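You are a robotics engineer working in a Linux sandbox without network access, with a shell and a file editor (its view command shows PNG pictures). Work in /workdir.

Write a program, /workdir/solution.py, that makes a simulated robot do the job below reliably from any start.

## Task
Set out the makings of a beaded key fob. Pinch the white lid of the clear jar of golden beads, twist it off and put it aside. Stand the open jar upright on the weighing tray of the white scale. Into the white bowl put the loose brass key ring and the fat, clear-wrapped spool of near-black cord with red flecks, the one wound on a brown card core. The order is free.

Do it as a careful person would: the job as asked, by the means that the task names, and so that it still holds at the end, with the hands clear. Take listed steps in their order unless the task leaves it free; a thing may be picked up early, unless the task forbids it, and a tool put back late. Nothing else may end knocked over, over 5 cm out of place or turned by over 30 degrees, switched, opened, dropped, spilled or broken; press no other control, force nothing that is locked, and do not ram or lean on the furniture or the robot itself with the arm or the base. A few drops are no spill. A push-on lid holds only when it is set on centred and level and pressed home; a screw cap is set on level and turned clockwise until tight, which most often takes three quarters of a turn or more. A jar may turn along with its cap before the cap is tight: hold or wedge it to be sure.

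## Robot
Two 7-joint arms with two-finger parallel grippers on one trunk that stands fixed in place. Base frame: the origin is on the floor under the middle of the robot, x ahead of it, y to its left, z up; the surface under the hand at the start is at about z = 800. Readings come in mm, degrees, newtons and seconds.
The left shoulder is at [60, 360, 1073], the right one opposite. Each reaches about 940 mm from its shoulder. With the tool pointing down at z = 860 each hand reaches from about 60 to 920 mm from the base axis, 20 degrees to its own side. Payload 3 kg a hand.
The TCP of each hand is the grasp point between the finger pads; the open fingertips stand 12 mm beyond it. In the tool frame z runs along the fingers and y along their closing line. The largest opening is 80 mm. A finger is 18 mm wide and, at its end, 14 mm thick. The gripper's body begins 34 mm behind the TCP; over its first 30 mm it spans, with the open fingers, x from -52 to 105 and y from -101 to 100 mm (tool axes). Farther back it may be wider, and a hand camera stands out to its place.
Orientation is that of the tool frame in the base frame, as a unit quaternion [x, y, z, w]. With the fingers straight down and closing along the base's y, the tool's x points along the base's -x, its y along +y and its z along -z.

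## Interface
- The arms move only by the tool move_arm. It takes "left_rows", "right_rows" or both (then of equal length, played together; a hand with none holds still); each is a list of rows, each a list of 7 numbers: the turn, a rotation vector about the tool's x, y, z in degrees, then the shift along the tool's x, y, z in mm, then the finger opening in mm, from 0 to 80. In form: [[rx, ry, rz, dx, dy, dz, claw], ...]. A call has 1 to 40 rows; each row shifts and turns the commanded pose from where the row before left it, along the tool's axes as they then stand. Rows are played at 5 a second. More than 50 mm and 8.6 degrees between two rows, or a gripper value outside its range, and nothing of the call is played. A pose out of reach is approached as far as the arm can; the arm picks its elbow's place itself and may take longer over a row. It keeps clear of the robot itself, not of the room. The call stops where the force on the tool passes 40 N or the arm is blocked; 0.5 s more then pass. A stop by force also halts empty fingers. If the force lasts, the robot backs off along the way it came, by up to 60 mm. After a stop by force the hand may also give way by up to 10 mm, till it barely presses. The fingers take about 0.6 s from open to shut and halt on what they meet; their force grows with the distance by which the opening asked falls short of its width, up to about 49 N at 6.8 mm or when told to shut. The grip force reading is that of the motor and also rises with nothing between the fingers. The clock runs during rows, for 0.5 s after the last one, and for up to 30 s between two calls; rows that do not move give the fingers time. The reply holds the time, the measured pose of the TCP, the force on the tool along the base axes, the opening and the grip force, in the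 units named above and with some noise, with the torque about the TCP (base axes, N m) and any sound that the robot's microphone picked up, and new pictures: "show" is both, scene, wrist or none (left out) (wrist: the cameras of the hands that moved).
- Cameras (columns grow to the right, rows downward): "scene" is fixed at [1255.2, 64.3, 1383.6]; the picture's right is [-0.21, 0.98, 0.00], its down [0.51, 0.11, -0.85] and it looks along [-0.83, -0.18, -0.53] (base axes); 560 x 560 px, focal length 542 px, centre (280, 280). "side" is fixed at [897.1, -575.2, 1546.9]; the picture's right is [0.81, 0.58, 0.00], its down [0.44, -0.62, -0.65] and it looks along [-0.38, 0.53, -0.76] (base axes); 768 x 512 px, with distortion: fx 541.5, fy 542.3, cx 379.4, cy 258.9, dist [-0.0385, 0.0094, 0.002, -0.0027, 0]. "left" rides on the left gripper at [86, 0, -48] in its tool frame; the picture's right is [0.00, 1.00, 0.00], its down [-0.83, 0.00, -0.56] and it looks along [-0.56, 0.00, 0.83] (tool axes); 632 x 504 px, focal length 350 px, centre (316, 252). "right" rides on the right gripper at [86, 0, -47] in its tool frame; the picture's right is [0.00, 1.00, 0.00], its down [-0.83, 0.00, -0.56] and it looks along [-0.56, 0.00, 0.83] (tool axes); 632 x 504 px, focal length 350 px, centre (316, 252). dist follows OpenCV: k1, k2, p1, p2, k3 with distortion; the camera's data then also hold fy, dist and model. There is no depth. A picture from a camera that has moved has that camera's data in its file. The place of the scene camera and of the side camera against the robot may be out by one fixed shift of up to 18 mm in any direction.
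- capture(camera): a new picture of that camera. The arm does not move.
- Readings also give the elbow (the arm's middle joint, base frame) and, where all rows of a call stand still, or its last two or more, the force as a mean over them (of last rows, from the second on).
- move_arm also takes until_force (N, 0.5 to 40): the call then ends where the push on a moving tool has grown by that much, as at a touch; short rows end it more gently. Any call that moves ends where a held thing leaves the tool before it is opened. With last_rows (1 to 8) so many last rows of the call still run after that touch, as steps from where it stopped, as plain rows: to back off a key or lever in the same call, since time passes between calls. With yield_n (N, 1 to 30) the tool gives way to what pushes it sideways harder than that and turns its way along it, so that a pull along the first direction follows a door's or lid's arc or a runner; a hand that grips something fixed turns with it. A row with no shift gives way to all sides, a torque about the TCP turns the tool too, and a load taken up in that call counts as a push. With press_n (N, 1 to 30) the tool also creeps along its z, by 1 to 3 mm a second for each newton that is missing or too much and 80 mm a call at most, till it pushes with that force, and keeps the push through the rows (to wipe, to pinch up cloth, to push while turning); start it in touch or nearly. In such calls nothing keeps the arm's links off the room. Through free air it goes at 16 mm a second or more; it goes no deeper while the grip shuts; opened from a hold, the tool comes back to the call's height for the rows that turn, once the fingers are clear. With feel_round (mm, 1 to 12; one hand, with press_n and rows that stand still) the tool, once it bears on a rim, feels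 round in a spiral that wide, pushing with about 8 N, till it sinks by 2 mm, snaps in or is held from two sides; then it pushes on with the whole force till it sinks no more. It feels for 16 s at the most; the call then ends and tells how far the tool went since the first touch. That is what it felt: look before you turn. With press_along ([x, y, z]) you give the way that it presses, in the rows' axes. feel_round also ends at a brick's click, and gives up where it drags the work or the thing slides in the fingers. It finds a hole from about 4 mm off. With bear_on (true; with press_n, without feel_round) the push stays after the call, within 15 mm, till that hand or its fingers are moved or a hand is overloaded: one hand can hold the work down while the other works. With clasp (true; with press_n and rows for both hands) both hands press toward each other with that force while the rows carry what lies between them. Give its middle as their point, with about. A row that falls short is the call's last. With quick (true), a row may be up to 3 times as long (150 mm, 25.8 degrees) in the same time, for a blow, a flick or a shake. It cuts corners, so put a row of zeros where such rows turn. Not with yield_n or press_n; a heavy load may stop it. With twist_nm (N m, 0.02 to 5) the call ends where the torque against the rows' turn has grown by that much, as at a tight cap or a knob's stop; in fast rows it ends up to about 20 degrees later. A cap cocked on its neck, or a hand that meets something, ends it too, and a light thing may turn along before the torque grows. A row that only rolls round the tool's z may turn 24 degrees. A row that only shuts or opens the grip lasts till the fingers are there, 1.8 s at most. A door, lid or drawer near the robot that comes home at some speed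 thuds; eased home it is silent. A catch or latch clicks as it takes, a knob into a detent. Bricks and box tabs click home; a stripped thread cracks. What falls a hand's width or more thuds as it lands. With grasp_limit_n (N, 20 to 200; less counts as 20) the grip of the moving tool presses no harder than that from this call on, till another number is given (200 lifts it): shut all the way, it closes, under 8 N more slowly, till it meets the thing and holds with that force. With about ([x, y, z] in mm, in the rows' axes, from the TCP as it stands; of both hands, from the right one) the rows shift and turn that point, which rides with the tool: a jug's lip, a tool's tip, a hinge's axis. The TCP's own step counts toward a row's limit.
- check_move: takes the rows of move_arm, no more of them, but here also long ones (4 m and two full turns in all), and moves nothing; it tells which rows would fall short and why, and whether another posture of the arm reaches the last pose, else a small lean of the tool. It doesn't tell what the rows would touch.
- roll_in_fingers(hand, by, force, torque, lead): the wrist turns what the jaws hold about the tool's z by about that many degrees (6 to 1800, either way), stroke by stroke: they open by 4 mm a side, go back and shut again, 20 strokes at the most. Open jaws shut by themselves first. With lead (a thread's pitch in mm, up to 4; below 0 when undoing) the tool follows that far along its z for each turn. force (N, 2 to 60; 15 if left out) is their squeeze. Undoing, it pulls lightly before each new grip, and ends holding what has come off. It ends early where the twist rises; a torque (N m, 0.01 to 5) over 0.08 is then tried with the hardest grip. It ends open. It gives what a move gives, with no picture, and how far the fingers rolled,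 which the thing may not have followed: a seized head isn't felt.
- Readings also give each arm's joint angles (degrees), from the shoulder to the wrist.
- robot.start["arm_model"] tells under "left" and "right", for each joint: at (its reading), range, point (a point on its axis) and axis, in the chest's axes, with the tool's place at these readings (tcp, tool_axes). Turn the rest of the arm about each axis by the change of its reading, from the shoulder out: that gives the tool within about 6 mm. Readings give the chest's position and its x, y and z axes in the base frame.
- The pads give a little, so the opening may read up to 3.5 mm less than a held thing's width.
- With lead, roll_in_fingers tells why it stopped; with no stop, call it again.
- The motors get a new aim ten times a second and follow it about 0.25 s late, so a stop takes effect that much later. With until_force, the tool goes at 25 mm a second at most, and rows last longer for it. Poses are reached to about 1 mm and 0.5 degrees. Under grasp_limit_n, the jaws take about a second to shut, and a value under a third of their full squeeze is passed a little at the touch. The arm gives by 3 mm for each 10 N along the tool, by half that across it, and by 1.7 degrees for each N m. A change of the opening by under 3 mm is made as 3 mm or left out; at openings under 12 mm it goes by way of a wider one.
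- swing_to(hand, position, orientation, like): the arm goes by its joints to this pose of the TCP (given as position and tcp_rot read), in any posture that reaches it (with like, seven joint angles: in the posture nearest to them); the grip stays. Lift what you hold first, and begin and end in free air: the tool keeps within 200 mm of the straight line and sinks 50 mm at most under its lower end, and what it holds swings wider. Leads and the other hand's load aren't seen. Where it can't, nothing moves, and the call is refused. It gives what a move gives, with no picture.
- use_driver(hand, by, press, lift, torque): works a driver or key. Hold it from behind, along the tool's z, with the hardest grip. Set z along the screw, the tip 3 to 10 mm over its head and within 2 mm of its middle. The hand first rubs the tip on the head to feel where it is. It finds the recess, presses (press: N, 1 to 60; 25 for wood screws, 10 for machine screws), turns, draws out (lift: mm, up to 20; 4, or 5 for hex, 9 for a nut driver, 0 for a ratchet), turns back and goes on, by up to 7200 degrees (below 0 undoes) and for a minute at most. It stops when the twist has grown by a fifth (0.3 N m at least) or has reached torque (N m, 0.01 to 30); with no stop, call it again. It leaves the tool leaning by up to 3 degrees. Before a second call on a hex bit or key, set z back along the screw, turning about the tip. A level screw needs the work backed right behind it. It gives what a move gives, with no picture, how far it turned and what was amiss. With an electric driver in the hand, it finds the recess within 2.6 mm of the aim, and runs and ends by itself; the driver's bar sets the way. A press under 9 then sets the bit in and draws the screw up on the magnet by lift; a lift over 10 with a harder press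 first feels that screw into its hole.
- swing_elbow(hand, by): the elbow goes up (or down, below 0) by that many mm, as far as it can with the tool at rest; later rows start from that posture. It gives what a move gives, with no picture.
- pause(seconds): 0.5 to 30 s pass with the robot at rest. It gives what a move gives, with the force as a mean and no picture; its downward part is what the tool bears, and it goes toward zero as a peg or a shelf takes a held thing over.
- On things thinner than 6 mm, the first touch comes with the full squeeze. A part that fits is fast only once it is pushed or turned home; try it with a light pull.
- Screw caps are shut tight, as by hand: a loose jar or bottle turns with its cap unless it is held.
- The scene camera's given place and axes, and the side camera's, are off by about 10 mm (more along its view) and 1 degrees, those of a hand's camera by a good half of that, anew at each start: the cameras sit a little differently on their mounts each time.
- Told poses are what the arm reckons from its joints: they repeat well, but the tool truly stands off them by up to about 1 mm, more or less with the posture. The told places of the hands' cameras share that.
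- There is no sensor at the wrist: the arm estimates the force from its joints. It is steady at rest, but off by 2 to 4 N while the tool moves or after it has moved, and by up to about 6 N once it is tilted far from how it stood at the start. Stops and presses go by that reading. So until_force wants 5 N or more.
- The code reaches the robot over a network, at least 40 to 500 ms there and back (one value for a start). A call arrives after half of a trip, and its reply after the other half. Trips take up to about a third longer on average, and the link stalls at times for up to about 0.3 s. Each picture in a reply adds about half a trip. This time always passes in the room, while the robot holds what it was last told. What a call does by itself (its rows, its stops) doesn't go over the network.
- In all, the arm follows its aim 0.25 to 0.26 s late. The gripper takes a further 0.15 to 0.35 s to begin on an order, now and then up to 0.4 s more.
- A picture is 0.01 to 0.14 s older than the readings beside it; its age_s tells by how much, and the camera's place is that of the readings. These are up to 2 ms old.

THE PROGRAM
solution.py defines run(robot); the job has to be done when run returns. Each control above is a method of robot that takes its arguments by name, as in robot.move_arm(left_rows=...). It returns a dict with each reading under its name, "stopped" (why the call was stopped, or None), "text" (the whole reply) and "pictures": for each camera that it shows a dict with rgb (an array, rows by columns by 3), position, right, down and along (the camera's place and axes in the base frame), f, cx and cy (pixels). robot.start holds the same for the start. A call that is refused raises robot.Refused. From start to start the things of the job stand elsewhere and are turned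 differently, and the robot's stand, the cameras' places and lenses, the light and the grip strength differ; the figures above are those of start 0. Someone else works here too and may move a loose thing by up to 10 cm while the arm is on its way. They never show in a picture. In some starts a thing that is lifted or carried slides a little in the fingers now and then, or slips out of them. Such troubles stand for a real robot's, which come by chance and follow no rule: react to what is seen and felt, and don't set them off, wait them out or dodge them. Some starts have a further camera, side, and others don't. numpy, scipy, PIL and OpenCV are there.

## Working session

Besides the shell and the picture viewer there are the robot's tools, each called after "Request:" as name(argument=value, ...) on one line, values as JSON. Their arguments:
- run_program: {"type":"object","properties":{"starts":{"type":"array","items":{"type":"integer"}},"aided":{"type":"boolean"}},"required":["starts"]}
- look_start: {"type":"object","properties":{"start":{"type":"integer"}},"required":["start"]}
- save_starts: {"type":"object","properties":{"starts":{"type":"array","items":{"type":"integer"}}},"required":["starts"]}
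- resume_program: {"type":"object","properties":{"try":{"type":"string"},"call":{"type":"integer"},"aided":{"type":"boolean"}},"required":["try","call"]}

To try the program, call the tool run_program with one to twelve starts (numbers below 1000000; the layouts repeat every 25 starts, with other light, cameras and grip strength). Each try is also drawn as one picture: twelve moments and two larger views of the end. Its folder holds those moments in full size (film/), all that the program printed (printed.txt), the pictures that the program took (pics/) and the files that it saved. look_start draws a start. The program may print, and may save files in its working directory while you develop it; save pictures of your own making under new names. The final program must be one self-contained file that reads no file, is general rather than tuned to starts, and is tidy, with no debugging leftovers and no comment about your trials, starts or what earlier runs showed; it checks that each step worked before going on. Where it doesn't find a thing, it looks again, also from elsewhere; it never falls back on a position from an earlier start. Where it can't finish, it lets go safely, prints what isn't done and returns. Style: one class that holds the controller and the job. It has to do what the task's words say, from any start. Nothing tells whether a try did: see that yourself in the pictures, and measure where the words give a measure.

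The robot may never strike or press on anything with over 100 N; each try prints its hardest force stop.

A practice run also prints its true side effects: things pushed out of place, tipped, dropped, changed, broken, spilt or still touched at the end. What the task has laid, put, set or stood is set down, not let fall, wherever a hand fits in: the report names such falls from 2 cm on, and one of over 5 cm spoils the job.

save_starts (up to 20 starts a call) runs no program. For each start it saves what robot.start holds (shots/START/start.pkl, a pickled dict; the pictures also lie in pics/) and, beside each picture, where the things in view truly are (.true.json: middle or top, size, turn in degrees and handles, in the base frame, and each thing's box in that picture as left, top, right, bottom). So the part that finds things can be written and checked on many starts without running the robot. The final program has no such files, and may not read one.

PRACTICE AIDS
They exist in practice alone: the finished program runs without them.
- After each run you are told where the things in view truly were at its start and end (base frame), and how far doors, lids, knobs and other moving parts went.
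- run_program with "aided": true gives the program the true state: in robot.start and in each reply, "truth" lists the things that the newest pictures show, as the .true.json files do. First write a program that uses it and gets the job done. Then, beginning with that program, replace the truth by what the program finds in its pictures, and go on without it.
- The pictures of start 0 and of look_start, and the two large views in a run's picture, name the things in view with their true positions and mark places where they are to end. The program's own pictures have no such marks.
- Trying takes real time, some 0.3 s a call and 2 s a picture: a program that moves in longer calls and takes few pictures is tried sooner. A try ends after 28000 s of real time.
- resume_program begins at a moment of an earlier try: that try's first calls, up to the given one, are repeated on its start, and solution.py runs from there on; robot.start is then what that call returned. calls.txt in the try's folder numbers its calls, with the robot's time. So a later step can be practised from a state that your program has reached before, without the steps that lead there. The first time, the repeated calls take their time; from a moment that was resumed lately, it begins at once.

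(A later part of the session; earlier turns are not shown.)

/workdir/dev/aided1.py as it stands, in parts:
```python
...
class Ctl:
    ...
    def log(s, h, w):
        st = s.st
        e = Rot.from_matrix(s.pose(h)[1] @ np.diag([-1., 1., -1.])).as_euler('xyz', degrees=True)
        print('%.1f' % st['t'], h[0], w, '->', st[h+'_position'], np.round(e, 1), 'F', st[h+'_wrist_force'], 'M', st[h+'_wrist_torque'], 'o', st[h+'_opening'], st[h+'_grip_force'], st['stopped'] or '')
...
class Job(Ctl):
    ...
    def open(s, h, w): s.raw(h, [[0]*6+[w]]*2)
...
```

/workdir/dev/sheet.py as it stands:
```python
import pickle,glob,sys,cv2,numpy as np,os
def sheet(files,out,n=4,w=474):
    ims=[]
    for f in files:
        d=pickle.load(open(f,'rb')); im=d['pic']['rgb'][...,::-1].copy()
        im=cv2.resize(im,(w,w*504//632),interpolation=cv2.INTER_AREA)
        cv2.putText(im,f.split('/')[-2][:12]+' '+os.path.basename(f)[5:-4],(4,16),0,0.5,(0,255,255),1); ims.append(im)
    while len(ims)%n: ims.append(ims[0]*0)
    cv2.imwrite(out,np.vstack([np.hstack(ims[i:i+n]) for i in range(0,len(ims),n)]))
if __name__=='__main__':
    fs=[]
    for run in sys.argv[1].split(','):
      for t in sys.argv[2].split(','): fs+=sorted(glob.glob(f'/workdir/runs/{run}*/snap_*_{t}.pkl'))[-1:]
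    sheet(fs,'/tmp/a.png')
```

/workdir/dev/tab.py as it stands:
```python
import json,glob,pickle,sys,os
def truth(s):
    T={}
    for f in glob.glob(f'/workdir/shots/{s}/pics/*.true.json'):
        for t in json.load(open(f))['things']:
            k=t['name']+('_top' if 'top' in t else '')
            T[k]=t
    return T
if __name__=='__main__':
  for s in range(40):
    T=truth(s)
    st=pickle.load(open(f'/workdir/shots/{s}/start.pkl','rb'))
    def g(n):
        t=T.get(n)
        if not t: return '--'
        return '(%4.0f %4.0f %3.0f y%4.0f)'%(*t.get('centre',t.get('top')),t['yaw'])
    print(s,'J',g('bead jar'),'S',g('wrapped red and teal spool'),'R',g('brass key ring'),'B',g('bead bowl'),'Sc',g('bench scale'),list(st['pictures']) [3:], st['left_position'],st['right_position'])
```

Request:
run_program(starts=[1,2,3,4,5,6,8,10,13,20], aided=true)

```text
start 1: the program ran to its end; ended at 168 s after 109 calls; force stops 0; side effects: none; picture: runs/008_start1/film.png
truly, at the start (base frame, mm): bead jar middle [690.0, -250.0, 846.0], turned -15.0 degrees; wrapped red and teal spool middle [661.0, -331.0, 818.0], turned -90.0 degrees; bead bowl top [576.0, 15.0, 807.0], turned -150.0 degrees; brass key ring middle [513.0, -88.0, 802.0], turned 175.0 degrees; bench scale pan top [628.0, 190.0, 818.0], turned -90.0 degrees; bead jar lid middle [690.0, -250.0, 889.0], turned -15.0 degrees; bench scale middle [610.0, 190.0, 809.0], turned -90.0 degrees; wrapped coral spool middle [788.0, 136.0, 814.0], turned 72.0 degrees; wrapped lilac spool middle [777.0, 91.0, 814.0], turned 174.0 degrees; bench scale tare button middle [524.0, 135.0, 819.0], slid to -0.0 (shut 0.0, open 2.0); bead bowl middle [576.0, 15.0, 823.0], turned -150.0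 degrees; sea blue cord spool middle [882.0, -53.0, 956.0], turned -90.0 degrees; iceland blue cord spool middle [853.0, -52.0, 922.0], turned -90.0 degrees; wrapped ivory spool middle [804.0, 243.0, 814.0], turned 46.0 degrees; blossom twin pack middle [835.0, 189.0, 814.0], turned -52.0 degrees; wave blue cord spool middle [882.0, -82.0, 956.0], turned -90.0 degrees
truly, at the end (base frame, mm): bead jar middle [629.0, 189.0, 864.0], turned 137.0 degrees; wrapped red and teal spool middle [574.0, 24.0, 838.0], turned -106.0 degrees; bead bowl top [580.0, 14.0, 807.0], turned -149.0 degrees; brass key ring middle [580.0, 14.0, 809.0], turned 118.0 degrees; bench scale pan top [628.0, 190.0, 818.0], turned -90.0 degrees; bench scale tare button middle [524.0, 135.0, 819.0], slid to -0.0 (shut 0.0, open 2.0); bench scale middle [610.0, 190.0, 809.0], turned -90.0 degrees; bead jar lid middle [535.0, -322.0, 807.0], turned -26.0 degrees; bead bowl middle [580.0, 14.0, 823.0], turned -149.0 degrees; jade blue cord spool middle [853.0, -141.0, 922.0], turned -90.0 degrees; whale-fall blue cord spool middle [853.0, -111.0, 922.0], turned -90.0 degrees; kraft sample tray middle [870.0, -120.0, 944.0], turned -90.0 degrees; moonlight blue cord spool middle [882.0, -112.0, 956.0], turned -90.0 degrees; prussian blue cord spool middle [853.0, -82.0, 922.0], turned -90.0 degrees; wrapped coral spool middle [788.0, 136.0, 814.0], turned 72.0 degrees; wave blue cord spool middle [882.0, -82.0, 956.0], turned -90.0 degrees
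truly, parts that move: bench scale tare button slides from 0 (shut) to 2 (open) mm: -0 at the start, -0 to -0 on the way, -0 at the end; mailing box lid turns from 0 (shut) to 115 (open) degrees: -0 at the start, -0 to -0 on the way, -0 at the end

start 2: the program crashed; ended at 0 s after 1 calls; force stops 0; side effects: none; picture: runs/008_start2/film.png
truly, at the start (base frame, mm): bead jar middle [636.0, -361.0, 846.0], turned 100.0 degrees; wrapped red and teal spool middle [761.0, -331.0, 818.0], turned -90.0 degrees; bead bowl top [655.0, 18.0, 807.0], turned 176.0 degrees; brass key ring middle [643.0, -92.0, 802.0], turned -29.0 degrees; bench scale pan top [728.0, 190.0, 818.0], turned -90.0 degrees; bead jar lid middle [636.0, -361.0, 889.0], turned 100.0 degrees
truly, at the end (base frame, mm): bead jar middle [636.0, -361.0, 846.0], turned 100.0 degrees; wrapped red and teal spool middle [761.0, -331.0, 818.0], turned -90.0 degrees; bead bowl top [655.0, 18.0, 807.0], turned 176.0 degrees; brass key ring middle [643.0, -92.0, 802.0], turned -29.0 degrees; bench scale pan top [728.0, 190.0, 818.0], turned -90.0 degrees; bead jar lid middle [636.0, -361.0, 889.0], turned 100.0 degrees; bench scale tare button middle [624.0, 135.0, 819.0], slid to -0.0 (shut 0.0, open 2.0)
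truly, parts that move: bench scale tare button slides from 0 (shut) to 2 (open) mm: -0 at the start, -0 to -0 on the way, -0 at the end
Traceback (most recent call last):
  File "solution.py", line 171, in run
    Job(robot).job()
    ~~~~~~~~~~~~~~^^
  File "solution.py", line 79, in job
    s.go('left', [540, 220, 1130], down(0)); s.snap('left', 'survey')
    ~~~~^^^^^^^^^^^^^^^^^^^^^^^^^^^^^^^^^^^
  File "solution.py", line 36, in go
    rep = s.take(s.r.move_arm(**{h+'_rows': s.rows(h, p, R, s.grip[h], step, turn)}, **k))
                 ~~~~~~~~~~~~^^^^^^^^^^^^^^^^^^^^^^^^^^^^^^^^^^^^^^^^^^^^^^^^^^^^^^^^^^^^
Refused: 80.1 is not a number from 0 to 80

start 3: the program crashed; ended at 0 s after 1 calls; force stops 0; side effects: none; picture: runs/008_start3/film.png
truly, at the start (base frame, mm): bead jar middle [616.0, -234.0, 846.0], turned 105.0 degrees; wrapped red and teal spool middle [661.0, -331.0, 818.0], turned -90.0 degrees; bead bowl top [562.0, 0.0, 807.0], turned -68.0 degrees; brass key ring middle [590.0, -111.0, 802.0], turned 96.0 degrees; bench scale pan top [628.0, 190.0, 818.0], turned -90.0 degrees; bead jar lid middle [616.0, -234.0, 889.0], turned 105.0 degrees; bench scale middle [610.0, 190.0, 809.0], turned -90.0 degrees; wrapped coral spool middle [788.0, 136.0, 814.0], turned 72.0 degrees; bench scale tare button middle [524.0, 135.0, 819.0], slid to -0.0 (shut 0.0, open 2.0); wrapped ivory spool middle [804.0, 244.0, 814.0], turned 46.0 degrees; wrapped lilac spool middle [777.0, 92.0, 814.0], turned 174.0 degrees; blue cord cone middle [855.0, 300.0, 862.0], turned -90.0 degrees; blossom twin pack middle [835.0, 189.0, 814.0], turned -52.0 degrees; empty bobbin middle [785.0, 345.0, 822.0], turned 110.0 degrees; bead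 bowl middle [562.0, 0.0, 823.0], turned -68.0 degrees; empty bobbin middle [775.0, 390.0, 822.0], turned 70.0 degrees
truly, at the end (base frame, mm): bead jar middle [616.0, -234.0, 846.0], turned 105.0 degrees; wrapped red and teal spool middle [661.0, -331.0, 818.0], turned -90.0 degrees; bead bowl top [562.0, 0.0, 807.0], turned -68.0 degrees; brass key ring middle [590.0, -111.0, 802.0], turned 96.0 degrees; bench scale pan top [628.0, 190.0, 818.0], turned -90.0 degrees; bead jar lid middle [616.0, -234.0, 889.0], turned 105.0 degrees; bench scale middle [610.0, 190.0, 809.0], turned -90.0 degrees; wrapped coral spool middle [788.0, 136.0, 814.0], turned 72.0 degrees; bench scale tare button middle [524.0, 135.0, 819.0], slid to -0.0 (shut 0.0, open 2.0); wrapped ivory spool middle [804.0, 244.0, 814.0], turned 46.0 degrees; wrapped lilac spool middle [777.0, 92.0, 814.0], turned 174.0 degrees; blue cord cone middle [855.0, 300.0, 862.0], turned -90.0 degrees; blossom twin pack middle [835.0, 189.0, 814.0], turned -52.0 degrees; empty bobbin middle [785.0, 345.0, 822.0], turned 110.0 degrees; bead bowl middle [562.0, 0.0, 823.0], turned -68.0 degrees; empty bobbin middle [775.0, 390.0, 822.0], turned 70.0 degrees
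truly, parts that move: bench scale tare button slides from 0 (shut) to 2 (open) mm: -0 at the start, -0 to -0 on the way, -0 at the end
Traceback (most recent call last):
  File "solution.py", line 171, in run
    Job(robot).job()
    ~~~~~~~~~~~~~~^^
  File "solution.py", line 79, in job
    s.go('left', [540, 220, 1130], down(0)); s.snap('left', 'survey')
    ~~~~^^^^^^^^^^^^^^^^^^^^^^^^^^^^^^^^^^^
  File "solution.py", line 36, in go
    rep = s.take(s.r.move_arm(**{h+'_rows': s.rows(h, p, R, s.grip[h], step, turn)}, **k))
                 ~~~~~~~~~~~~^^^^^^^^^^^^^^^^^^^^^^^^^^^^^^^^^^^^^^^^^^^^^^^^^^^^^^^^^^^^
Refused: 80.1 is not a number from 0 to 80

start 4: the program crashed; ended at 0 s after 1 calls; force stops 0; side effects: none; picture: runs/008_start4/film.png
truly, at the start (base frame, mm): bead jar middle [604.0, -166.0, 846.0], turned 13.0 degrees; wrapped red and teal spool middle [661.0, -331.0, 818.0], turned -90.0 degrees; bead bowl top [631.0, 4.0, 807.0], turned 37.0 degrees; brass key ring middle [610.0, -90.0, 802.0], turned -53.0 degrees; bench scale pan top [628.0, 190.0, 818.0], turned -90.0 degrees; bead jar lid middle [604.0, -166.0, 889.0], turned 13.0 degrees; bench scale tare button middle [524.0, 135.0, 819.0], slid to -0.0 (shut 0.0, open 2.0); bench scale middle [610.0, 190.0, 809.0], turned -90.0 degrees; bead bowl middle [631.0, 4.0, 823.0], turned 37.0 degrees; navy twin pack middle [812.0, -260.0, 814.0], turned -93.0 degrees; jade blue cord spool middle [853.0, -141.0, 922.0], turned -90.0 degrees; slate twin pack middle [820.0, -213.0, 814.0], turned -110.0 degrees; whale-fall blue cord spool middle [853.0, -111.0, 922.0], turned -90.0 degrees; kraft sample tray middle [870.0, -120.0, 944.0], turned -90.0 degrees;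 moonlight blue cord spool middle [882.0, -112.0, 956.0], turned -90.0 degrees; wrapped coral spool middle [788.0, 136.0, 814.0], turned 72.0 degrees
truly, at the end (base frame, mm): bead jar middle [604.0, -166.0, 846.0], turned 13.0 degrees; wrapped red and teal spool middle [661.0, -331.0, 818.0], turned -90.0 degrees; bead bowl top [631.0, 4.0, 807.0], turned 37.0 degrees; brass key ring middle [610.0, -90.0, 802.0], turned -53.0 degrees; bench scale pan top [628.0, 190.0, 818.0], turned -90.0 degrees; bead jar lid middle [604.0, -166.0, 889.0], turned 13.0 degrees; bench scale tare button middle [524.0, 135.0, 819.0], slid to -0.0 (shut 0.0, open 2.0); bench scale middle [610.0, 190.0, 809.0], turned -90.0 degrees; bead bowl middle [631.0, 4.0, 823.0], turned 37.0 degrees; navy twin pack middle [812.0, -260.0, 814.0], turned -93.0 degrees; jade blue cord spool middle [853.0, -141.0, 922.0], turned -90.0 degrees; slate twin pack middle [820.0, -213.0, 814.0], turned -110.0 degrees; whale-fall blue cord spool middle [853.0, -111.0, 922.0], turned -90.0 degrees; kraft sample tray middle [870.0, -120.0, 944.0], turned -90.0 degrees; moonlight blue cord spool middle [882.0, -112.0, 956.0], turned -90.0 degrees; wrapped coral spool middle [788.0, 136.0, 814.0], turned 72.0 degrees
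truly, parts that move: bench scale tare button slides from 0 (shut) to 2 (open) mm: -0 at the start, -0 to -0 on the way, -0 at the end
Traceback (most recent call last):
  File "solution.py", line 171, in run
    Job(robot).job()
    ~~~~~~~~~~~~~~^^
  File "solution.py", line 79, in job
    s.go('left', [540, 220, 1130], down(0)); s.snap('left', 'survey')
    ~~~~^^^^^^^^^^^^^^^^^^^^^^^^^^^^^^^^^^^
  File "solution.py", line 36, in go
    rep = s.take(s.r.move_arm(**{h+'_rows': s.rows(h, p, R, s.grip[h], step, turn)}, **k))
                 ~~~~~~~~~~~~^^^^^^^^^^^^^^^^^^^^^^^^^^^^^^^^^^^^^^^^^^^^^^^^^^^^^^^^^^^^
Refused: 80.1 is not a number from 0 to 80

start 5: the program ran to its end; ended at 160 s after 109 calls; force stops 1, the hardest at 40 N; side effects: none; picture: runs/008_start5/film.png
truly, at the start (base frame, mm): bead jar middle [715.0, -109.0, 846.0], turned -86.0 degrees; wrapped red and teal spool middle [661.0, -231.0, 818.0], turned -90.0 degrees; bead bowl top [544.0, 76.0, 807.0], turned -9.0 degrees; brass key ring middle [552.0, -17.0, 802.0], turned -113.0 degrees; bench scale pan top [628.0, 290.0, 818.0], turned -90.0 degrees; bench scale tare button middle [524.0, 235.0, 819.0], slid to -0.0 (shut 0.0, open 2.0); bench scale middle [610.0, 290.0, 809.0], turned -90.0 degrees; bead bowl middle [544.0, 76.0, 823.0], turned -9.0 degrees; bead jar lid middle [715.0, -109.0, 889.0], turned -86.0 degrees; wrapped lilac spool middle [777.0, 192.0, 814.0], turned 174.0 degrees; wrapped coral spool middle [788.0, 236.0, 814.0], turned 72.0 degrees; wrapped ivory spool middle [804.0, 344.0, 814.0], turned 46.0 degrees; empty bobbin middle [785.0, 445.0, 822.0], turned 110.0 degrees; blossom twin pack middle [835.0, 289.0, 814.0],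 turned -52.0 degrees; iceland blue cord spool middle [853.0, 48.0, 922.0], turned -90.0 degrees; jade blue cord spool middle [853.0, -41.0, 922.0], turned -90.0 degrees
truly, at the end (base frame, mm): bead jar middle [628.0, 291.0, 864.0], turned 75.0 degrees; wrapped red and teal spool middle [542.0, 85.0, 838.0], turned -97.0 degrees; bead bowl top [549.0, 76.0, 807.0], turned -9.0 degrees; brass key ring middle [549.0, 76.0, 809.0], turned 152.0 degrees; bench scale pan top [628.0, 290.0, 818.0], turned -90.0 degrees; bench scale tare button middle [524.0, 235.0, 819.0], slid to -0.0 (shut 0.0, open 2.0); bead jar lid middle [543.0, -260.0, 807.0], turned -79.0 degrees; bench scale middle [610.0, 290.0, 809.0], turned -90.0 degrees; bead bowl middle [549.0, 76.0, 823.0], turned -9.0 degrees; wrapped lilac spool middle [777.0, 192.0, 814.0], turned 174.0 degrees; wrapped coral spool middle [788.0, 236.0, 814.0], turned 72.0 degrees; iceland blue cord spool middle [853.0, 48.0, 922.0], turned -90.0 degrees; jade blue cord spool middle [853.0, -41.0, 922.0], turned -90.0 degrees; sea blue cord spool middle [882.0, 47.0, 956.0], turned -90.0 degrees; navy twin pack middle [812.0, -160.0, 814.0], turned -93.0 degrees; prussian blue cord spool middle [853.0, 18.0, 922.0], turned -90.0 degrees
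truly, parts that move: bench scale tare button slides from 0 (shut) to 2 (open) mm: -0 at the start, -0 to -0 on the way, -0 at the end; mailing box lid turns from 0 (shut) to 115 (open) degrees: -0 at the start, -0 to -0 on the way, -0 at the end

start 6: the program ran to its end; ended at 154 s after 109 calls; force stops 0; side effects: none; picture: runs/008_start6/film.png
truly, at the start (base frame, mm): bead jar middle [513.0, -59.0, 846.0], turned -40.0 degrees; wrapped red and teal spool middle [661.0, -281.0, 818.0], turned -90.0 degrees; bead bowl top [605.0, 64.0, 807.0], turned 163.0 degrees; brass key ring middle [633.0, -42.0, 802.0], turned -85.0 degrees; bench scale pan top [628.0, 240.0, 818.0], turned -90.0 degrees; bench scale middle [610.0, 240.0, 809.0], turned -90.0 degrees; bench scale tare button middle [524.0, 185.0, 819.0], slid to -0.0 (shut 0.0, open 2.0); bead jar lid middle [513.0, -59.0, 889.0], turned -40.0 degrees; bead bowl middle [605.0, 64.0, 823.0], turned 163.0 degrees; wrapped coral spool middle [788.0, 186.0, 814.0], turned 72.0 degrees; wrapped lilac spool middle [777.0, 141.0, 814.0], turned 174.0 degrees; wrapped ivory spool middle [804.0, 293.0, 814.0], turned 46.0 degrees; iceland blue cord spool middle [853.0, -2.0, 922.0], turned -90.0 degrees; sea blue cord spool middle [882.0, -3.0, 956.0], turned -90.0 degrees; blossom twin pack middle [835.0, 239.0, 814.0], turned -52.0 degrees; blue cord cone middle [855.0, 350.0, 862.0], turned -90.0 degrees
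truly, at the end (base frame, mm): bead jar middle [627.0, 240.0, 864.0], turned 132.0 degrees; wrapped red and teal spool middle [559.0, -166.0, 811.0], turned -109.0 degrees; bead bowl top [605.0, 64.0, 807.0], turned 163.0 degrees; brass key ring middle [602.0, 66.0, 809.0], turned 170.0 degrees; bench scale pan top [628.0, 240.0, 818.0], turned -90.0 degrees; bench scale tare button middle [524.0, 185.0, 819.0], slid to -0.0 (shut 0.0, open 2.0); bead jar lid middle [525.0, -228.0, 807.0], turned -28.0 degrees; bench scale middle [610.0, 240.0, 809.0], turned -90.0 degrees; bead bowl middle [605.0, 64.0, 823.0], turned 163.0 degrees; jade blue cord spool middle [853.0, -91.0, 922.0], turned -90.0 degrees; wrapped lilac spool middle [777.0, 141.0, 814.0], turned 174.0 degrees; wrapped coral spool middle [788.0, 186.0, 814.0], turned 72.0 degrees; whale-fall blue cord spool middle [853.0, -61.0, 922.0], turned -90.0 degrees; kraft sample tray middle [870.0, -70.0, 944.0], turned -90.0 degrees; navy twin pack middle [812.0, -210.0, 814.0], turned -93.0 degrees; wrapped ivory spool middle [804.0, 293.0, 814.0], turned 46.0 degrees
truly, parts that move: bench scale tare button slides from 0 (shut) to 2 (open) mm: -0 at the start, -0 to -0 on the way, -0 at the end; mailing box lid turns from 0 (shut) to 115 (open) degrees: -0 at the start, -0 to -0 on the way, -0 at the end

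start 8: the program ran to its end; ended at 145 s after 109 calls; force stops 0; side effects: none; picture: runs/008_start8/film.png
truly, at the start (base frame, mm): bead jar middle [697.0, -98.0, 846.0], turned 143.0 degrees; wrapped red and teal spool middle [711.0, -281.0, 818.0], turned -90.0 degrees; bead bowl top [575.0, 48.0, 807.0], turned -82.0 degrees; brass key ring middle [574.0, -74.0, 802.0], turned -93.0 degrees; bench scale pan top [678.0, 240.0, 818.0], turned -90.0 degrees; bench scale tare button middle [574.0, 185.0, 819.0], slid to -0.0 (shut 0.0, open 2.0); bench scale middle [660.0, 240.0, 809.0], turned -90.0 degrees; bead bowl middle [575.0, 48.0, 823.0], turned -82.0 degrees; wrapped lilac spool middle [827.0, 141.0, 814.0], turned 174.0 degrees; wrapped coral spool middle [838.0, 186.0, 814.0], turned 72.0 degrees; bead jar lid middle [697.0, -98.0, 889.0], turned 143.0 degrees; wrapped ivory spool middle [854.0, 293.0, 814.0], turned 46.0 degrees; iceland blue cord spool middle [903.0, -2.0, 922.0], turned -90.0 degrees; blossom twin pack middle [885.0, 239.0, 814.0], turned -52.0 degrees; sea blue cord spool middle [932.0, -3.0, 956.0], turned -90.0 degrees; clear pack of orange cord middle [887.0, 114.0, 815.0], turned -90.0 degrees
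truly, at the end (base frame, mm): bead jar middle [678.0, 240.0, 864.0], turned -58.0 degrees; wrapped red and teal spool middle [619.0, -135.0, 845.0], turned 165.0 degrees; bead bowl top [575.0, 48.0, 807.0], turned -82.0 degrees; brass key ring middle [575.0, 48.0, 809.0], turned 177.0 degrees; bench scale pan top [678.0, 240.0, 818.0], turned -90.0 degrees; bench scale tare button middle [574.0, 185.0, 819.0], slid to -0.0 (shut 0.0, open 2.0); bead jar lid middle [575.0, -180.0, 807.0], turned 143.0 degrees; bench scale middle [660.0, 240.0, 809.0], turned -90.0 degrees; bead bowl middle [575.0, 48.0, 823.0], turned -82.0 degrees; wrapped lilac spool middle [827.0, 141.0, 814.0], turned 174.0 degrees; wrapped coral spool middle [838.0, 186.0, 814.0], turned 72.0 degrees; jade blue cord spool middle [903.0, -91.0, 922.0], turned -90.0 degrees
truly, parts that move: bench scale tare button slides from 0 (shut) to 2 (open) mm: -0 at the start, -0 to -0 on the way, -0 at the end; mailing box lid turns from 0 (shut) to 115 (open) degrees: -0 at the start, -0 to -0 on the way, -0 at the end

start 10: the program crashed; ended at 0 s after 1 calls; force stops 0; side effects: none; picture: runs/008_start10/film.png
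truly, at the start (base frame, mm): bead jar middle [613.0, -125.0, 846.0], turned -131.0 degrees; wrapped red and teal spool middle [761.0, -231.0, 818.0], turned -90.0 degrees; bead bowl top [627.0, 121.0, 807.0], turned -90.0 degrees; brass key ring middle [745.0, 11.0, 802.0], turned 39.0 degrees; bench scale pan top [728.0, 290.0, 818.0], turned -90.0 degrees; bead jar lid middle [613.0, -125.0, 889.0], turned -131.0 degrees; bench scale tare button middle [624.0, 235.0, 819.0], slid to -0.0 (shut 0.0, open 2.0); bead bowl middle [627.0, 121.0, 823.0], turned -90.0 degrees; bench scale middle [710.0, 290.0, 809.0], turned -90.0 degrees
truly, at the end (base frame, mm): bead jar middle [613.0, -125.0, 846.0], turned -131.0 degrees; wrapped red and teal spool middle [761.0, -231.0, 818.0], turned -90.0 degrees; bead bowl top [627.0, 121.0, 807.0], turned -90.0 degrees; brass key ring middle [745.0, 11.0, 802.0], turned 39.0 degrees; bench scale pan top [728.0, 290.0, 818.0], turned -90.0 degrees; bead jar lid middle [613.0, -125.0, 889.0], turned -131.0 degrees; bench scale tare button middle [624.0, 235.0, 819.0], slid to -0.0 (shut 0.0, open 2.0); bead bowl middle [627.0, 121.0, 823.0], turned -90.0 degrees; bench scale middle [710.0, 290.0, 809.0], turned -90.0 degrees
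truly, parts that move: bench scale tare button slides from 0 (shut) to 2 (open) mm: -0 at the start, -0 to -0 on the way, -0 at the end
Traceback (most recent call last):
  File "solution.py", line 171, in run
    Job(robot).job()
    ~~~~~~~~~~~~~~^^
  File "solution.py", line 79, in job
    s.go('left', [540, 220, 1130], down(0)); s.snap('left', 'survey')
    ~~~~^^^^^^^^^^^^^^^^^^^^^^^^^^^^^^^^^^^
  File "solution.py", line 36, in go
    rep = s.take(s.r.move_arm(**{h+'_rows': s.rows(h, p, R, s.grip[h], step, turn)}, **k))
                 ~~~~~~~~~~~~^^^^^^^^^^^^^^^^^^^^^^^^^^^^^^^^^^^^^^^^^^^^^^^^^^^^^^^^^^^^
Refused: 80.1 is not a number from 0 to 80

start 13: the program ran to its end; ended at 178 s after 109 calls; force stops 0; side effects: none; picture: runs/008_start13/film.png
truly, at the start (base frame, mm): bead jar middle [680.0, -139.0, 846.0], turned -147.0 degrees; wrapped red and teal spool middle [661.0, -331.0, 818.0], turned -90.0 degrees; bead bowl top [553.0, -2.0, 807.0], turned -83.0 degrees; brass key ring middle [492.0, -122.0, 802.0], turned -93.0 degrees; bench scale pan top [628.0, 190.0, 818.0], turned -90.0 degrees; bench scale middle [610.0, 190.0, 809.0], turned -90.0 degrees; bead jar lid middle [680.0, -139.0, 889.0], turned -147.0 degrees; bench scale tare button middle [524.0, 135.0, 819.0], slid to -0.0 (shut 0.0, open 2.0); wrapped ivory spool middle [804.0, 243.0, 814.0], turned 46.0 degrees; wrapped coral spool middle [788.0, 136.0, 814.0], turned 72.0 degrees; empty bobbin middle [785.0, 345.0, 822.0], turned 110.0 degrees; blue cord cone middle [855.0, 300.0, 862.0], turned -90.0 degrees; wrapped lilac spool middle [777.0, 91.0, 814.0], turned 174.0 degrees; blossom twin pack middle [835.0, 189.0, 814.0], turned -52.0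 degrees; jade blue cord spool middle [853.0, -141.0, 922.0], turned -90.0 degrees; empty bobbin middle [775.0, 390.0, 822.0], turned 70.0 degrees
truly, at the end (base frame, mm): bead jar middle [628.0, 190.0, 864.0], turned 6.0 degrees; wrapped red and teal spool middle [551.0, 7.0, 837.0], turned -96.0 degrees; bead bowl top [559.0, -1.0, 807.0], turned -82.0 degrees; brass key ring middle [559.0, -1.0, 809.0], turned -155.0 degrees; bench scale pan top [628.0, 190.0, 818.0], turned -90.0 degrees; bead jar lid middle [525.0, -270.0, 807.0], turned -148.0 degrees; bench scale tare button middle [524.0, 135.0, 819.0], slid to -0.0 (shut 0.0, open 2.0); bench scale middle [610.0, 190.0, 809.0], turned -90.0 degrees; bead bowl middle [559.0, -1.0, 823.0], turned -82.0 degrees; jade blue cord spool middle [853.0, -141.0, 922.0], turned -90.0 degrees; whale-fall blue cord spool middle [853.0, -111.0, 922.0], turned -90.0 degrees; kraft sample tray middle [870.0, -120.0, 944.0], turned -90.0 degrees; moonlight blue cord spool middle [882.0, -112.0, 956.0], turned -90.0 degrees; prussian blue cord spool middle [853.0, -82.0, 922.0], turned -90.0 degrees; wave blue cord spool middle [882.0, -82.0, 956.0], turned -90.0 degrees; wrapped coral spool middle [788.0, 136.0, 814.0], turned 72.0 degrees
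truly, parts that move: bench scale tare button slides from 0 (shut) to 2 (open) mm: -0 at the start, -0 to -0 on the way, -0 at the end; mailing box lid turns from 0 (shut) to 115 (open) degrees: -0 at the start, -0 to -0 on the way, -0 at the end

start 20: the program ran to its end; ended at 182 s after 109 calls; force stops 0; side effects: none; picture: runs/008_start20/film.png
truly, at the start (base frame, mm): bead jar middle [727.0, -8.0, 846.0], turned -93.0 degrees; wrapped red and teal spool middle [661.0, -281.0, 818.0], turned -90.0 degrees; bead bowl top [594.0, 47.0, 807.0], turned -52.0 degrees; brass key ring middle [527.0, -60.0, 802.0], turned 47.0 degrees; bench scale pan top [628.0, 240.0, 818.0], turned -90.0 degrees; bench scale middle [610.0, 240.0, 809.0], turned -90.0 degrees; bench scale tare button middle [524.0, 185.0, 819.0], slid to -0.0 (shut 0.0, open 2.0); bead bowl middle [594.0, 47.0, 823.0], turned -52.0 degrees; wrapped coral spool middle [788.0, 186.0, 814.0], turned 72.0 degrees; bead jar lid middle [727.0, -8.0, 889.0], turned -93.0 degrees; wrapped ivory spool middle [804.0, 294.0, 814.0], turned 46.0 degrees; wrapped lilac spool middle [777.0, 142.0, 814.0], turned 174.0 degrees; empty bobbin middle [785.0, 395.0, 822.0], turned 110.0 degrees; blue cord cone middle [855.0, 350.0, 862.0], turned -90.0 degrees; empty bobbin middle [775.0, 440.0, 822.0], turned 70.0 degrees; blossom twin pack middle [835.0, 239.0, 814.0], turned -52.0 degrees
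truly, at the end (base frame, mm): bead jar middle [627.0, 241.0, 864.0], turned 62.0 degrees; wrapped red and teal spool middle [589.0, 59.0, 839.0], turned -102.0 degrees; bead bowl top [599.0, 47.0, 807.0], turned -52.0 degrees; brass key ring middle [600.0, 47.0, 809.0], turned -11.0 degrees; bench scale pan top [628.0, 240.0, 818.0], turned -90.0 degrees; bench scale tare button middle [524.0, 185.0, 819.0], slid to -0.0 (shut 0.0, open 2.0); bead jar lid middle [539.0, -299.0, 807.0], turned -93.0 degrees; bench scale middle [610.0, 240.0, 809.0], turned -90.0 degrees; bead bowl middle [599.0, 47.0, 823.0], turned -52.0 degrees; jade blue cord spool middle [853.0, -91.0, 922.0], turned -90.0 degrees; wrapped lilac spool middle [777.0, 142.0, 814.0], turned 174.0 degrees; wrapped coral spool middle [788.0, 186.0, 814.0], turned 72.0 degrees; whale-fall blue cord spool middle [853.0, -61.0, 922.0], turned -90.0 degrees; navy twin pack middle [812.0, -210.0, 814.0], turned -93.0 degrees; kraft sample tray middle [870.0, -70.0, 944.0], turned -90.0 degrees; wrapped ivory spool middle [804.0, 294.0, 814.0], turned 46.0 degrees
truly, parts that move: bench scale tare button slides from 0 (shut) to 2 (open) mm: -0 at the start, -0 to -0 on the way, -0 at the end; mailing box lid turns from 0 (shut) to 115 (open) degrees: -0 at the start, -0 to -0 on the way, -0 at the end
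```

```bash
cd /workdir/runs; for s in 1 13 20; do echo == $s; grep -E "^      " 008_start$s/log.txt | sed 's/wrapped red and teal //; s/\.0//g' | grep -v "lid:" | cut -c1-90; done; echo; echo == 5; grep -E -B2 -A3 "40 N|passed|blocked|limit" 008_start5/log.txt | cut -c1-250; for s in 6 8; do echo == $s; tail -19 008_start$s/log.txt | head -14| sed 's/M \[[^]]*\]//' | cut -c1-200; done; cd ..; python3 dev/sheet.py 008_start6,008_start8 spoollow,spoolheld,spoolover,final
```

```text
== 1
      brass key ring: [514, -88, 878] -> [513, -87, 879] yaw 175 tilt 0
== 13
      brass key ring: [554, -1, 889] -> [553, -2, 888] yaw -156 tilt 0
== 20

== 5
70.2 r go [ 540. -260.  935.] -> [540.0, -259.9, 934.8] [ 0.5 -0.   0.2] F [-0.8, 2.4, -1.4] M [-0.29, 0.08, 0.09] o 49.3 39.4 
72.2 r go [ 540. -260.  825.] -> [540.4, -260.0, 825.0] [ 0.5 -0.   0.3] F [0.8, 0.9, 1.2] M [0.05, 0.13, -0.07] o 49.3 39.7 
73.9 r go [ 540. -260.  805.] -> [539.5, -260.2, 813.0] [ 0.3 -0.   0.3] F [-1.5, 1.0, 2.0] M [-0.03, 0.12, -0.07] o 49.3 38.9 stopped in row 5 (right hand): the force on the tool passed its limit at 40 N (the readings are from after the stop); the c
75.3 r raw -> [539.7, -260.2, 813.1] [ 0.3 -0.   0.3] F [-0.8, 0.9, 1.3] M [-0.03, 0.12, -0.03] o 70.2 0.0 
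76.6 r go [ 539.7 -260.2  900. ] -> [539.6, -259.9, 899.8] [ 0.3 -0.   0.3] F [-0.1, -0.3, -2.6] M [0.02, 0.07, -0.01] o 70.2 0.0 
78.8 r go [ 480 -400 1100] -> [479.5, -400.0, 1100.1] [ 0.3 -0.2 -0.1] F [0.8, 2.4, 0.9] M [-0.21, 0.07, -0.06] o 80.0 0.0 
== 6
118.0 r raw -> [633.2, -42.2, 812.9] [  0.    0.  104.4] F [0.3, 0.1, 1.7]  o 24.1 36.8 
119.8 r go [633.2 -42.2 890. ] -> [633.4, -42.2, 890.0] [ -0.   -0.2 104.4] F [-0.7, -0.4, -0.5]  o 24.1 37.4 
123.5 r go [605.  64. 900.] -> [604.3, 64.5, 899.5] [0.  0.1 0.6] F [-0.5, -2.1, 0.1]  o 24.1 36.7 
125.0 r go [605.  64. 845.] -> [606.0, 63.1, 845.0] [0.  0.1 0.1] F [-1.9, -1.3, 1.0]  o 24.1 37.0 
126.6 r go [605.  64. 826.] -> [604.5, 63.8, 826.3] [0.  0.1 0.1] F [0.1, -0.1, 1.4]  o 24.1 37.6 
128.1 r raw -> [604.5, 63.7, 826.5] [0.  0.1 0.1] F [0.2, -0.5, 1.9]  o 34.0 0.0 
129.3 r go [604.5  63.7 900. ] -> [603.9, 64.3, 899.7] [0.  0.1 0.1] F [0.6, 0.5, -1.4]  o 34.0 0.1 
131.8 r go [ 661. -281.  960.] -> [660.9, -281.1, 960.8] [0.1 0.1 0.3] F [0.0, 1.0, -0.5]  o 79.6 0.1 
133.1 r go [ 661. -281.  890.] -> [661.4, -281.8, 890.2] [-0.2 -0.2 -0.3] F [0.5, 0.5, 1.2]  o 79.6 0.0 
134.9 r go [ 661. -281.  820.] -> [661.3, -280.1, 819.5] [-0.2 -0.2 -0.3] F [-0.7, 0.1, 1.2]  o 79.6 0.1 
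137.0 r raw -> [661.2, -280.3, 819.8] [-0.2 -0.2 -0.3] F [-0.7, 0.1, 0.8]  o 36.8 37.1 
138.9 r go [ 661.2 -280.3  900. ] -> [661.3, -280.5, 899.9] [-0.2 -0.2 -0.3] F [-0.1, -0.9, -0.9]  o 36.8 37.1 
140.5 r go [605.  64. 915.] -> [635.7, -126.7, 906.3] [-0.3 -0.2 -0.5] F [0.2, -1.5, 0.7]  o 0.0 28.4 stopped in row 4 (right hand): the held thing left the tool; the commanded pose is now the measure
143.3 r go [605.  64. 860.] -> [604.8, 64.4, 859.9] [-0.5 -0.2 -0.5] F [0.6, -1.9, 2.0]  o 0.0 29.1 
== 8
112.5 r raw -> [574.3, -74.1, 813.4] [-0.   0.2 89.6] F [1.0, -1.1, -0.2]  o 24.0 47.6 
114.3 r go [574.3 -74.1 890. ] -> [574.9, -74.6, 890.3] [ 0.1  0.1 89.6] F [-0.5, -0.2, -0.1]  o 24.2 47.9 
117.4 r go [575.  48. 900.] -> [575.1, 48.0, 898.9] [0.1 0.3 0.3] F [0.3, -0.2, -0.4]  o 24.0 47.8 
118.7 r go [575.  48. 845.] -> [575.0, 48.0, 845.4] [ 0.1  0.3 -0.2] F [0.1, 0.3, 0.3]  o 24.0 47.5 
120.2 r go [575.  48. 826.] -> [575.3, 48.1, 826.3] [ 0.1  0.3 -0.2] F [-0.4, 0.5, 0.5]  o 24.0 48.5 
121.4 r raw -> [575.3, 48.1, 826.2] [ 0.1  0.3 -0.2] F [-0.4, 0.4, 0.5]  o 34.0 0.0 
122.5 r go [575.3  48.1 900. ] -> [575.2, 48.1, 900.0] [ 0.1  0.3 -0.2] F [-0.3, -0.1, -0.1]  o 34.0 0.0 
125.0 r go [ 711. -281.  960.] -> [711.1, -280.2, 960.3] [-0.1  0.   0.2] F [-0.6, 0.3, -0.1]  o 80.0 0.1 
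126.2 r go [ 711. -281.  890.] -> [711.7, -281.1, 890.0] [-0.  -0.3  0.1] F [-0.2, -0.1, -0.5]  o 80.0 0.0 
127.9 r go [ 711. -281.  820.] -> [710.7, -280.4, 820.5] [ 0.1 -0.3  0.1] F [0.1, -0.3, 0.3]  o 80.0 0.1 
129.7 r raw -> [709.9, -281.2, 820.2] [-0.  -0.3  0.1] F [0.3, -0.2, 0.0]  o 36.1 48.1 
131.5 r go [ 709.9 -281.2  900. ] -> [710.4, -281.1, 899.9] [-0.  -0.2  0.1] F [-0.2, 0.3, -0.3]  o 36.1 48.2 
133.3 r go [575.  48. 915.] -> [625.1, -69.8, 909.8] [ 0.1 -0.2 -0. ] F [0.1, 0.6, -0.3]  o 0.0 36.7 stopped in row 6 (right hand): the held thing left the tool; the commanded pose is now the measured
135.4 r go [575.  48. 860.] -> [574.8, 47.3, 859.7] [ 0.1 -0.3 -0.1] F [0.4, 0.7, 0.2]  o 0.0 36.9 
```

View /tmp/a.png

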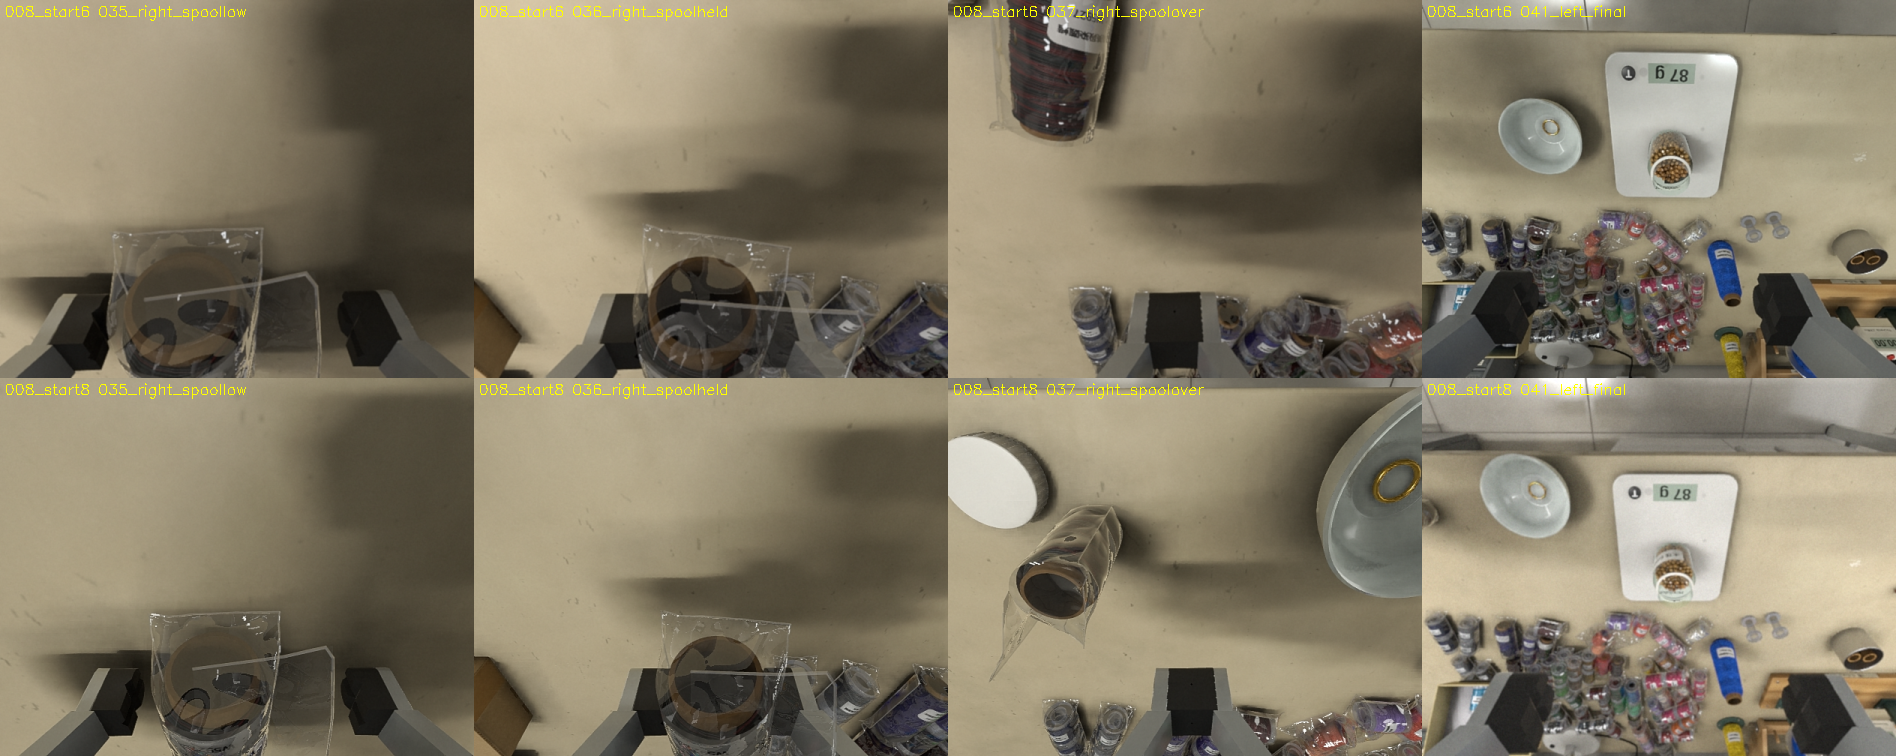

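```bash
cd /workdir; cat > dev/data.py <<'E'
import pickle,glob,json,os,numpy as np
from tab import truth
SP='wrapped red and teal spool'
def starts():
    for s in range(200):
        f=f'/workdir/shots/{s}/start.pkl'
        if not os.path.exists(f): continue
        st=pickle.load(open(f,'rb'))
        T={}
        for q in (s%25, s%25+25, s):
            T.update(truth(q))
        for c in ('left','right'):
            yield dict(pic=st['pictures'][c],cam=c,truth=T,name=f's{s}{c[0]}',tag='start',run=f's{s}')
def snaps(pat='*',tag='*'):
    for f in sorted(glob.glob(f'/workdir/runs/{pat}/snap_*_{tag}.pkl')):
        d=pickle.load(open(f,'rb'))
        if d['cam'] not in('left','right'): continue
        d['run']=f.split('/')[-2]; d['tag']=f[:-4].split('_')[-1]
        d['name']=d['run'].replace('_start','/')+':'+os.path.basename(f)[5:8]+d['cam'][0]+d['tag']
        yield d
def project(pic,P):
    d=np.asarray(P,float)-pic['position']
    w=d@pic['along']
    return np.stack([pic['cx']+pic['f']*(d@pic['right'])/w,pic['cy']+pic['f']*(d@pic['down'])/w],-1)
E
cat > dev/f1.py <<'E'
from data import *
import cv2
ims=[]
for d in list(starts()):
    if d['name'] not in ('s2l','s2r','s6r','s13r','s14l','s22r','s20r','s5l'): continue
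    pic=d['pic']
    X,Y=np.meshgrid(np.arange(900,440,-2.),np.arange(350,-500,-2.),indexing='ij')
    uv=project(pic,np.stack([X,Y,X*0+800],-1)).astype(np.float32)
    im=cv2.remap(pic['rgb'],uv[...,0],uv[...,1],cv2.INTER_LINEAR)
    ok=(uv[...,0]>0)&(uv[...,0]<631)&(uv[...,1]>0)&(uv[...,1]<503)
    L=np.log(cv2.GaussianBlur(pic['rgb'].astype(np.float32),(0,0),1)+8)
    L=cv2.remap(L,uv[...,0],uv[...,1],cv2.INTER_LINEAR)
    a=L[...,0]-L[...,1]; b=L[...,2]-(L[...,1]+L[...,0])/2
    m=ok&(X>570)&(X<780)
    a-=np.median(a[m]); b-=np.median(b[m])
    g=lambda x,k: cv2.cvtColor(np.clip(128+k*x,0,255).astype(np.uint8),cv2.COLOR_GRAY2RGB)
    ims.append(np.vstack([im,g(b,400),g(a,600)]))
cv2.imwrite('/tmp/a.png',np.vstack([np.hstack(ims[:4]),np.hstack(ims[4:])])[...,::-1])
E
cd dev; python3 f1.py
```

```text
(no output)
```

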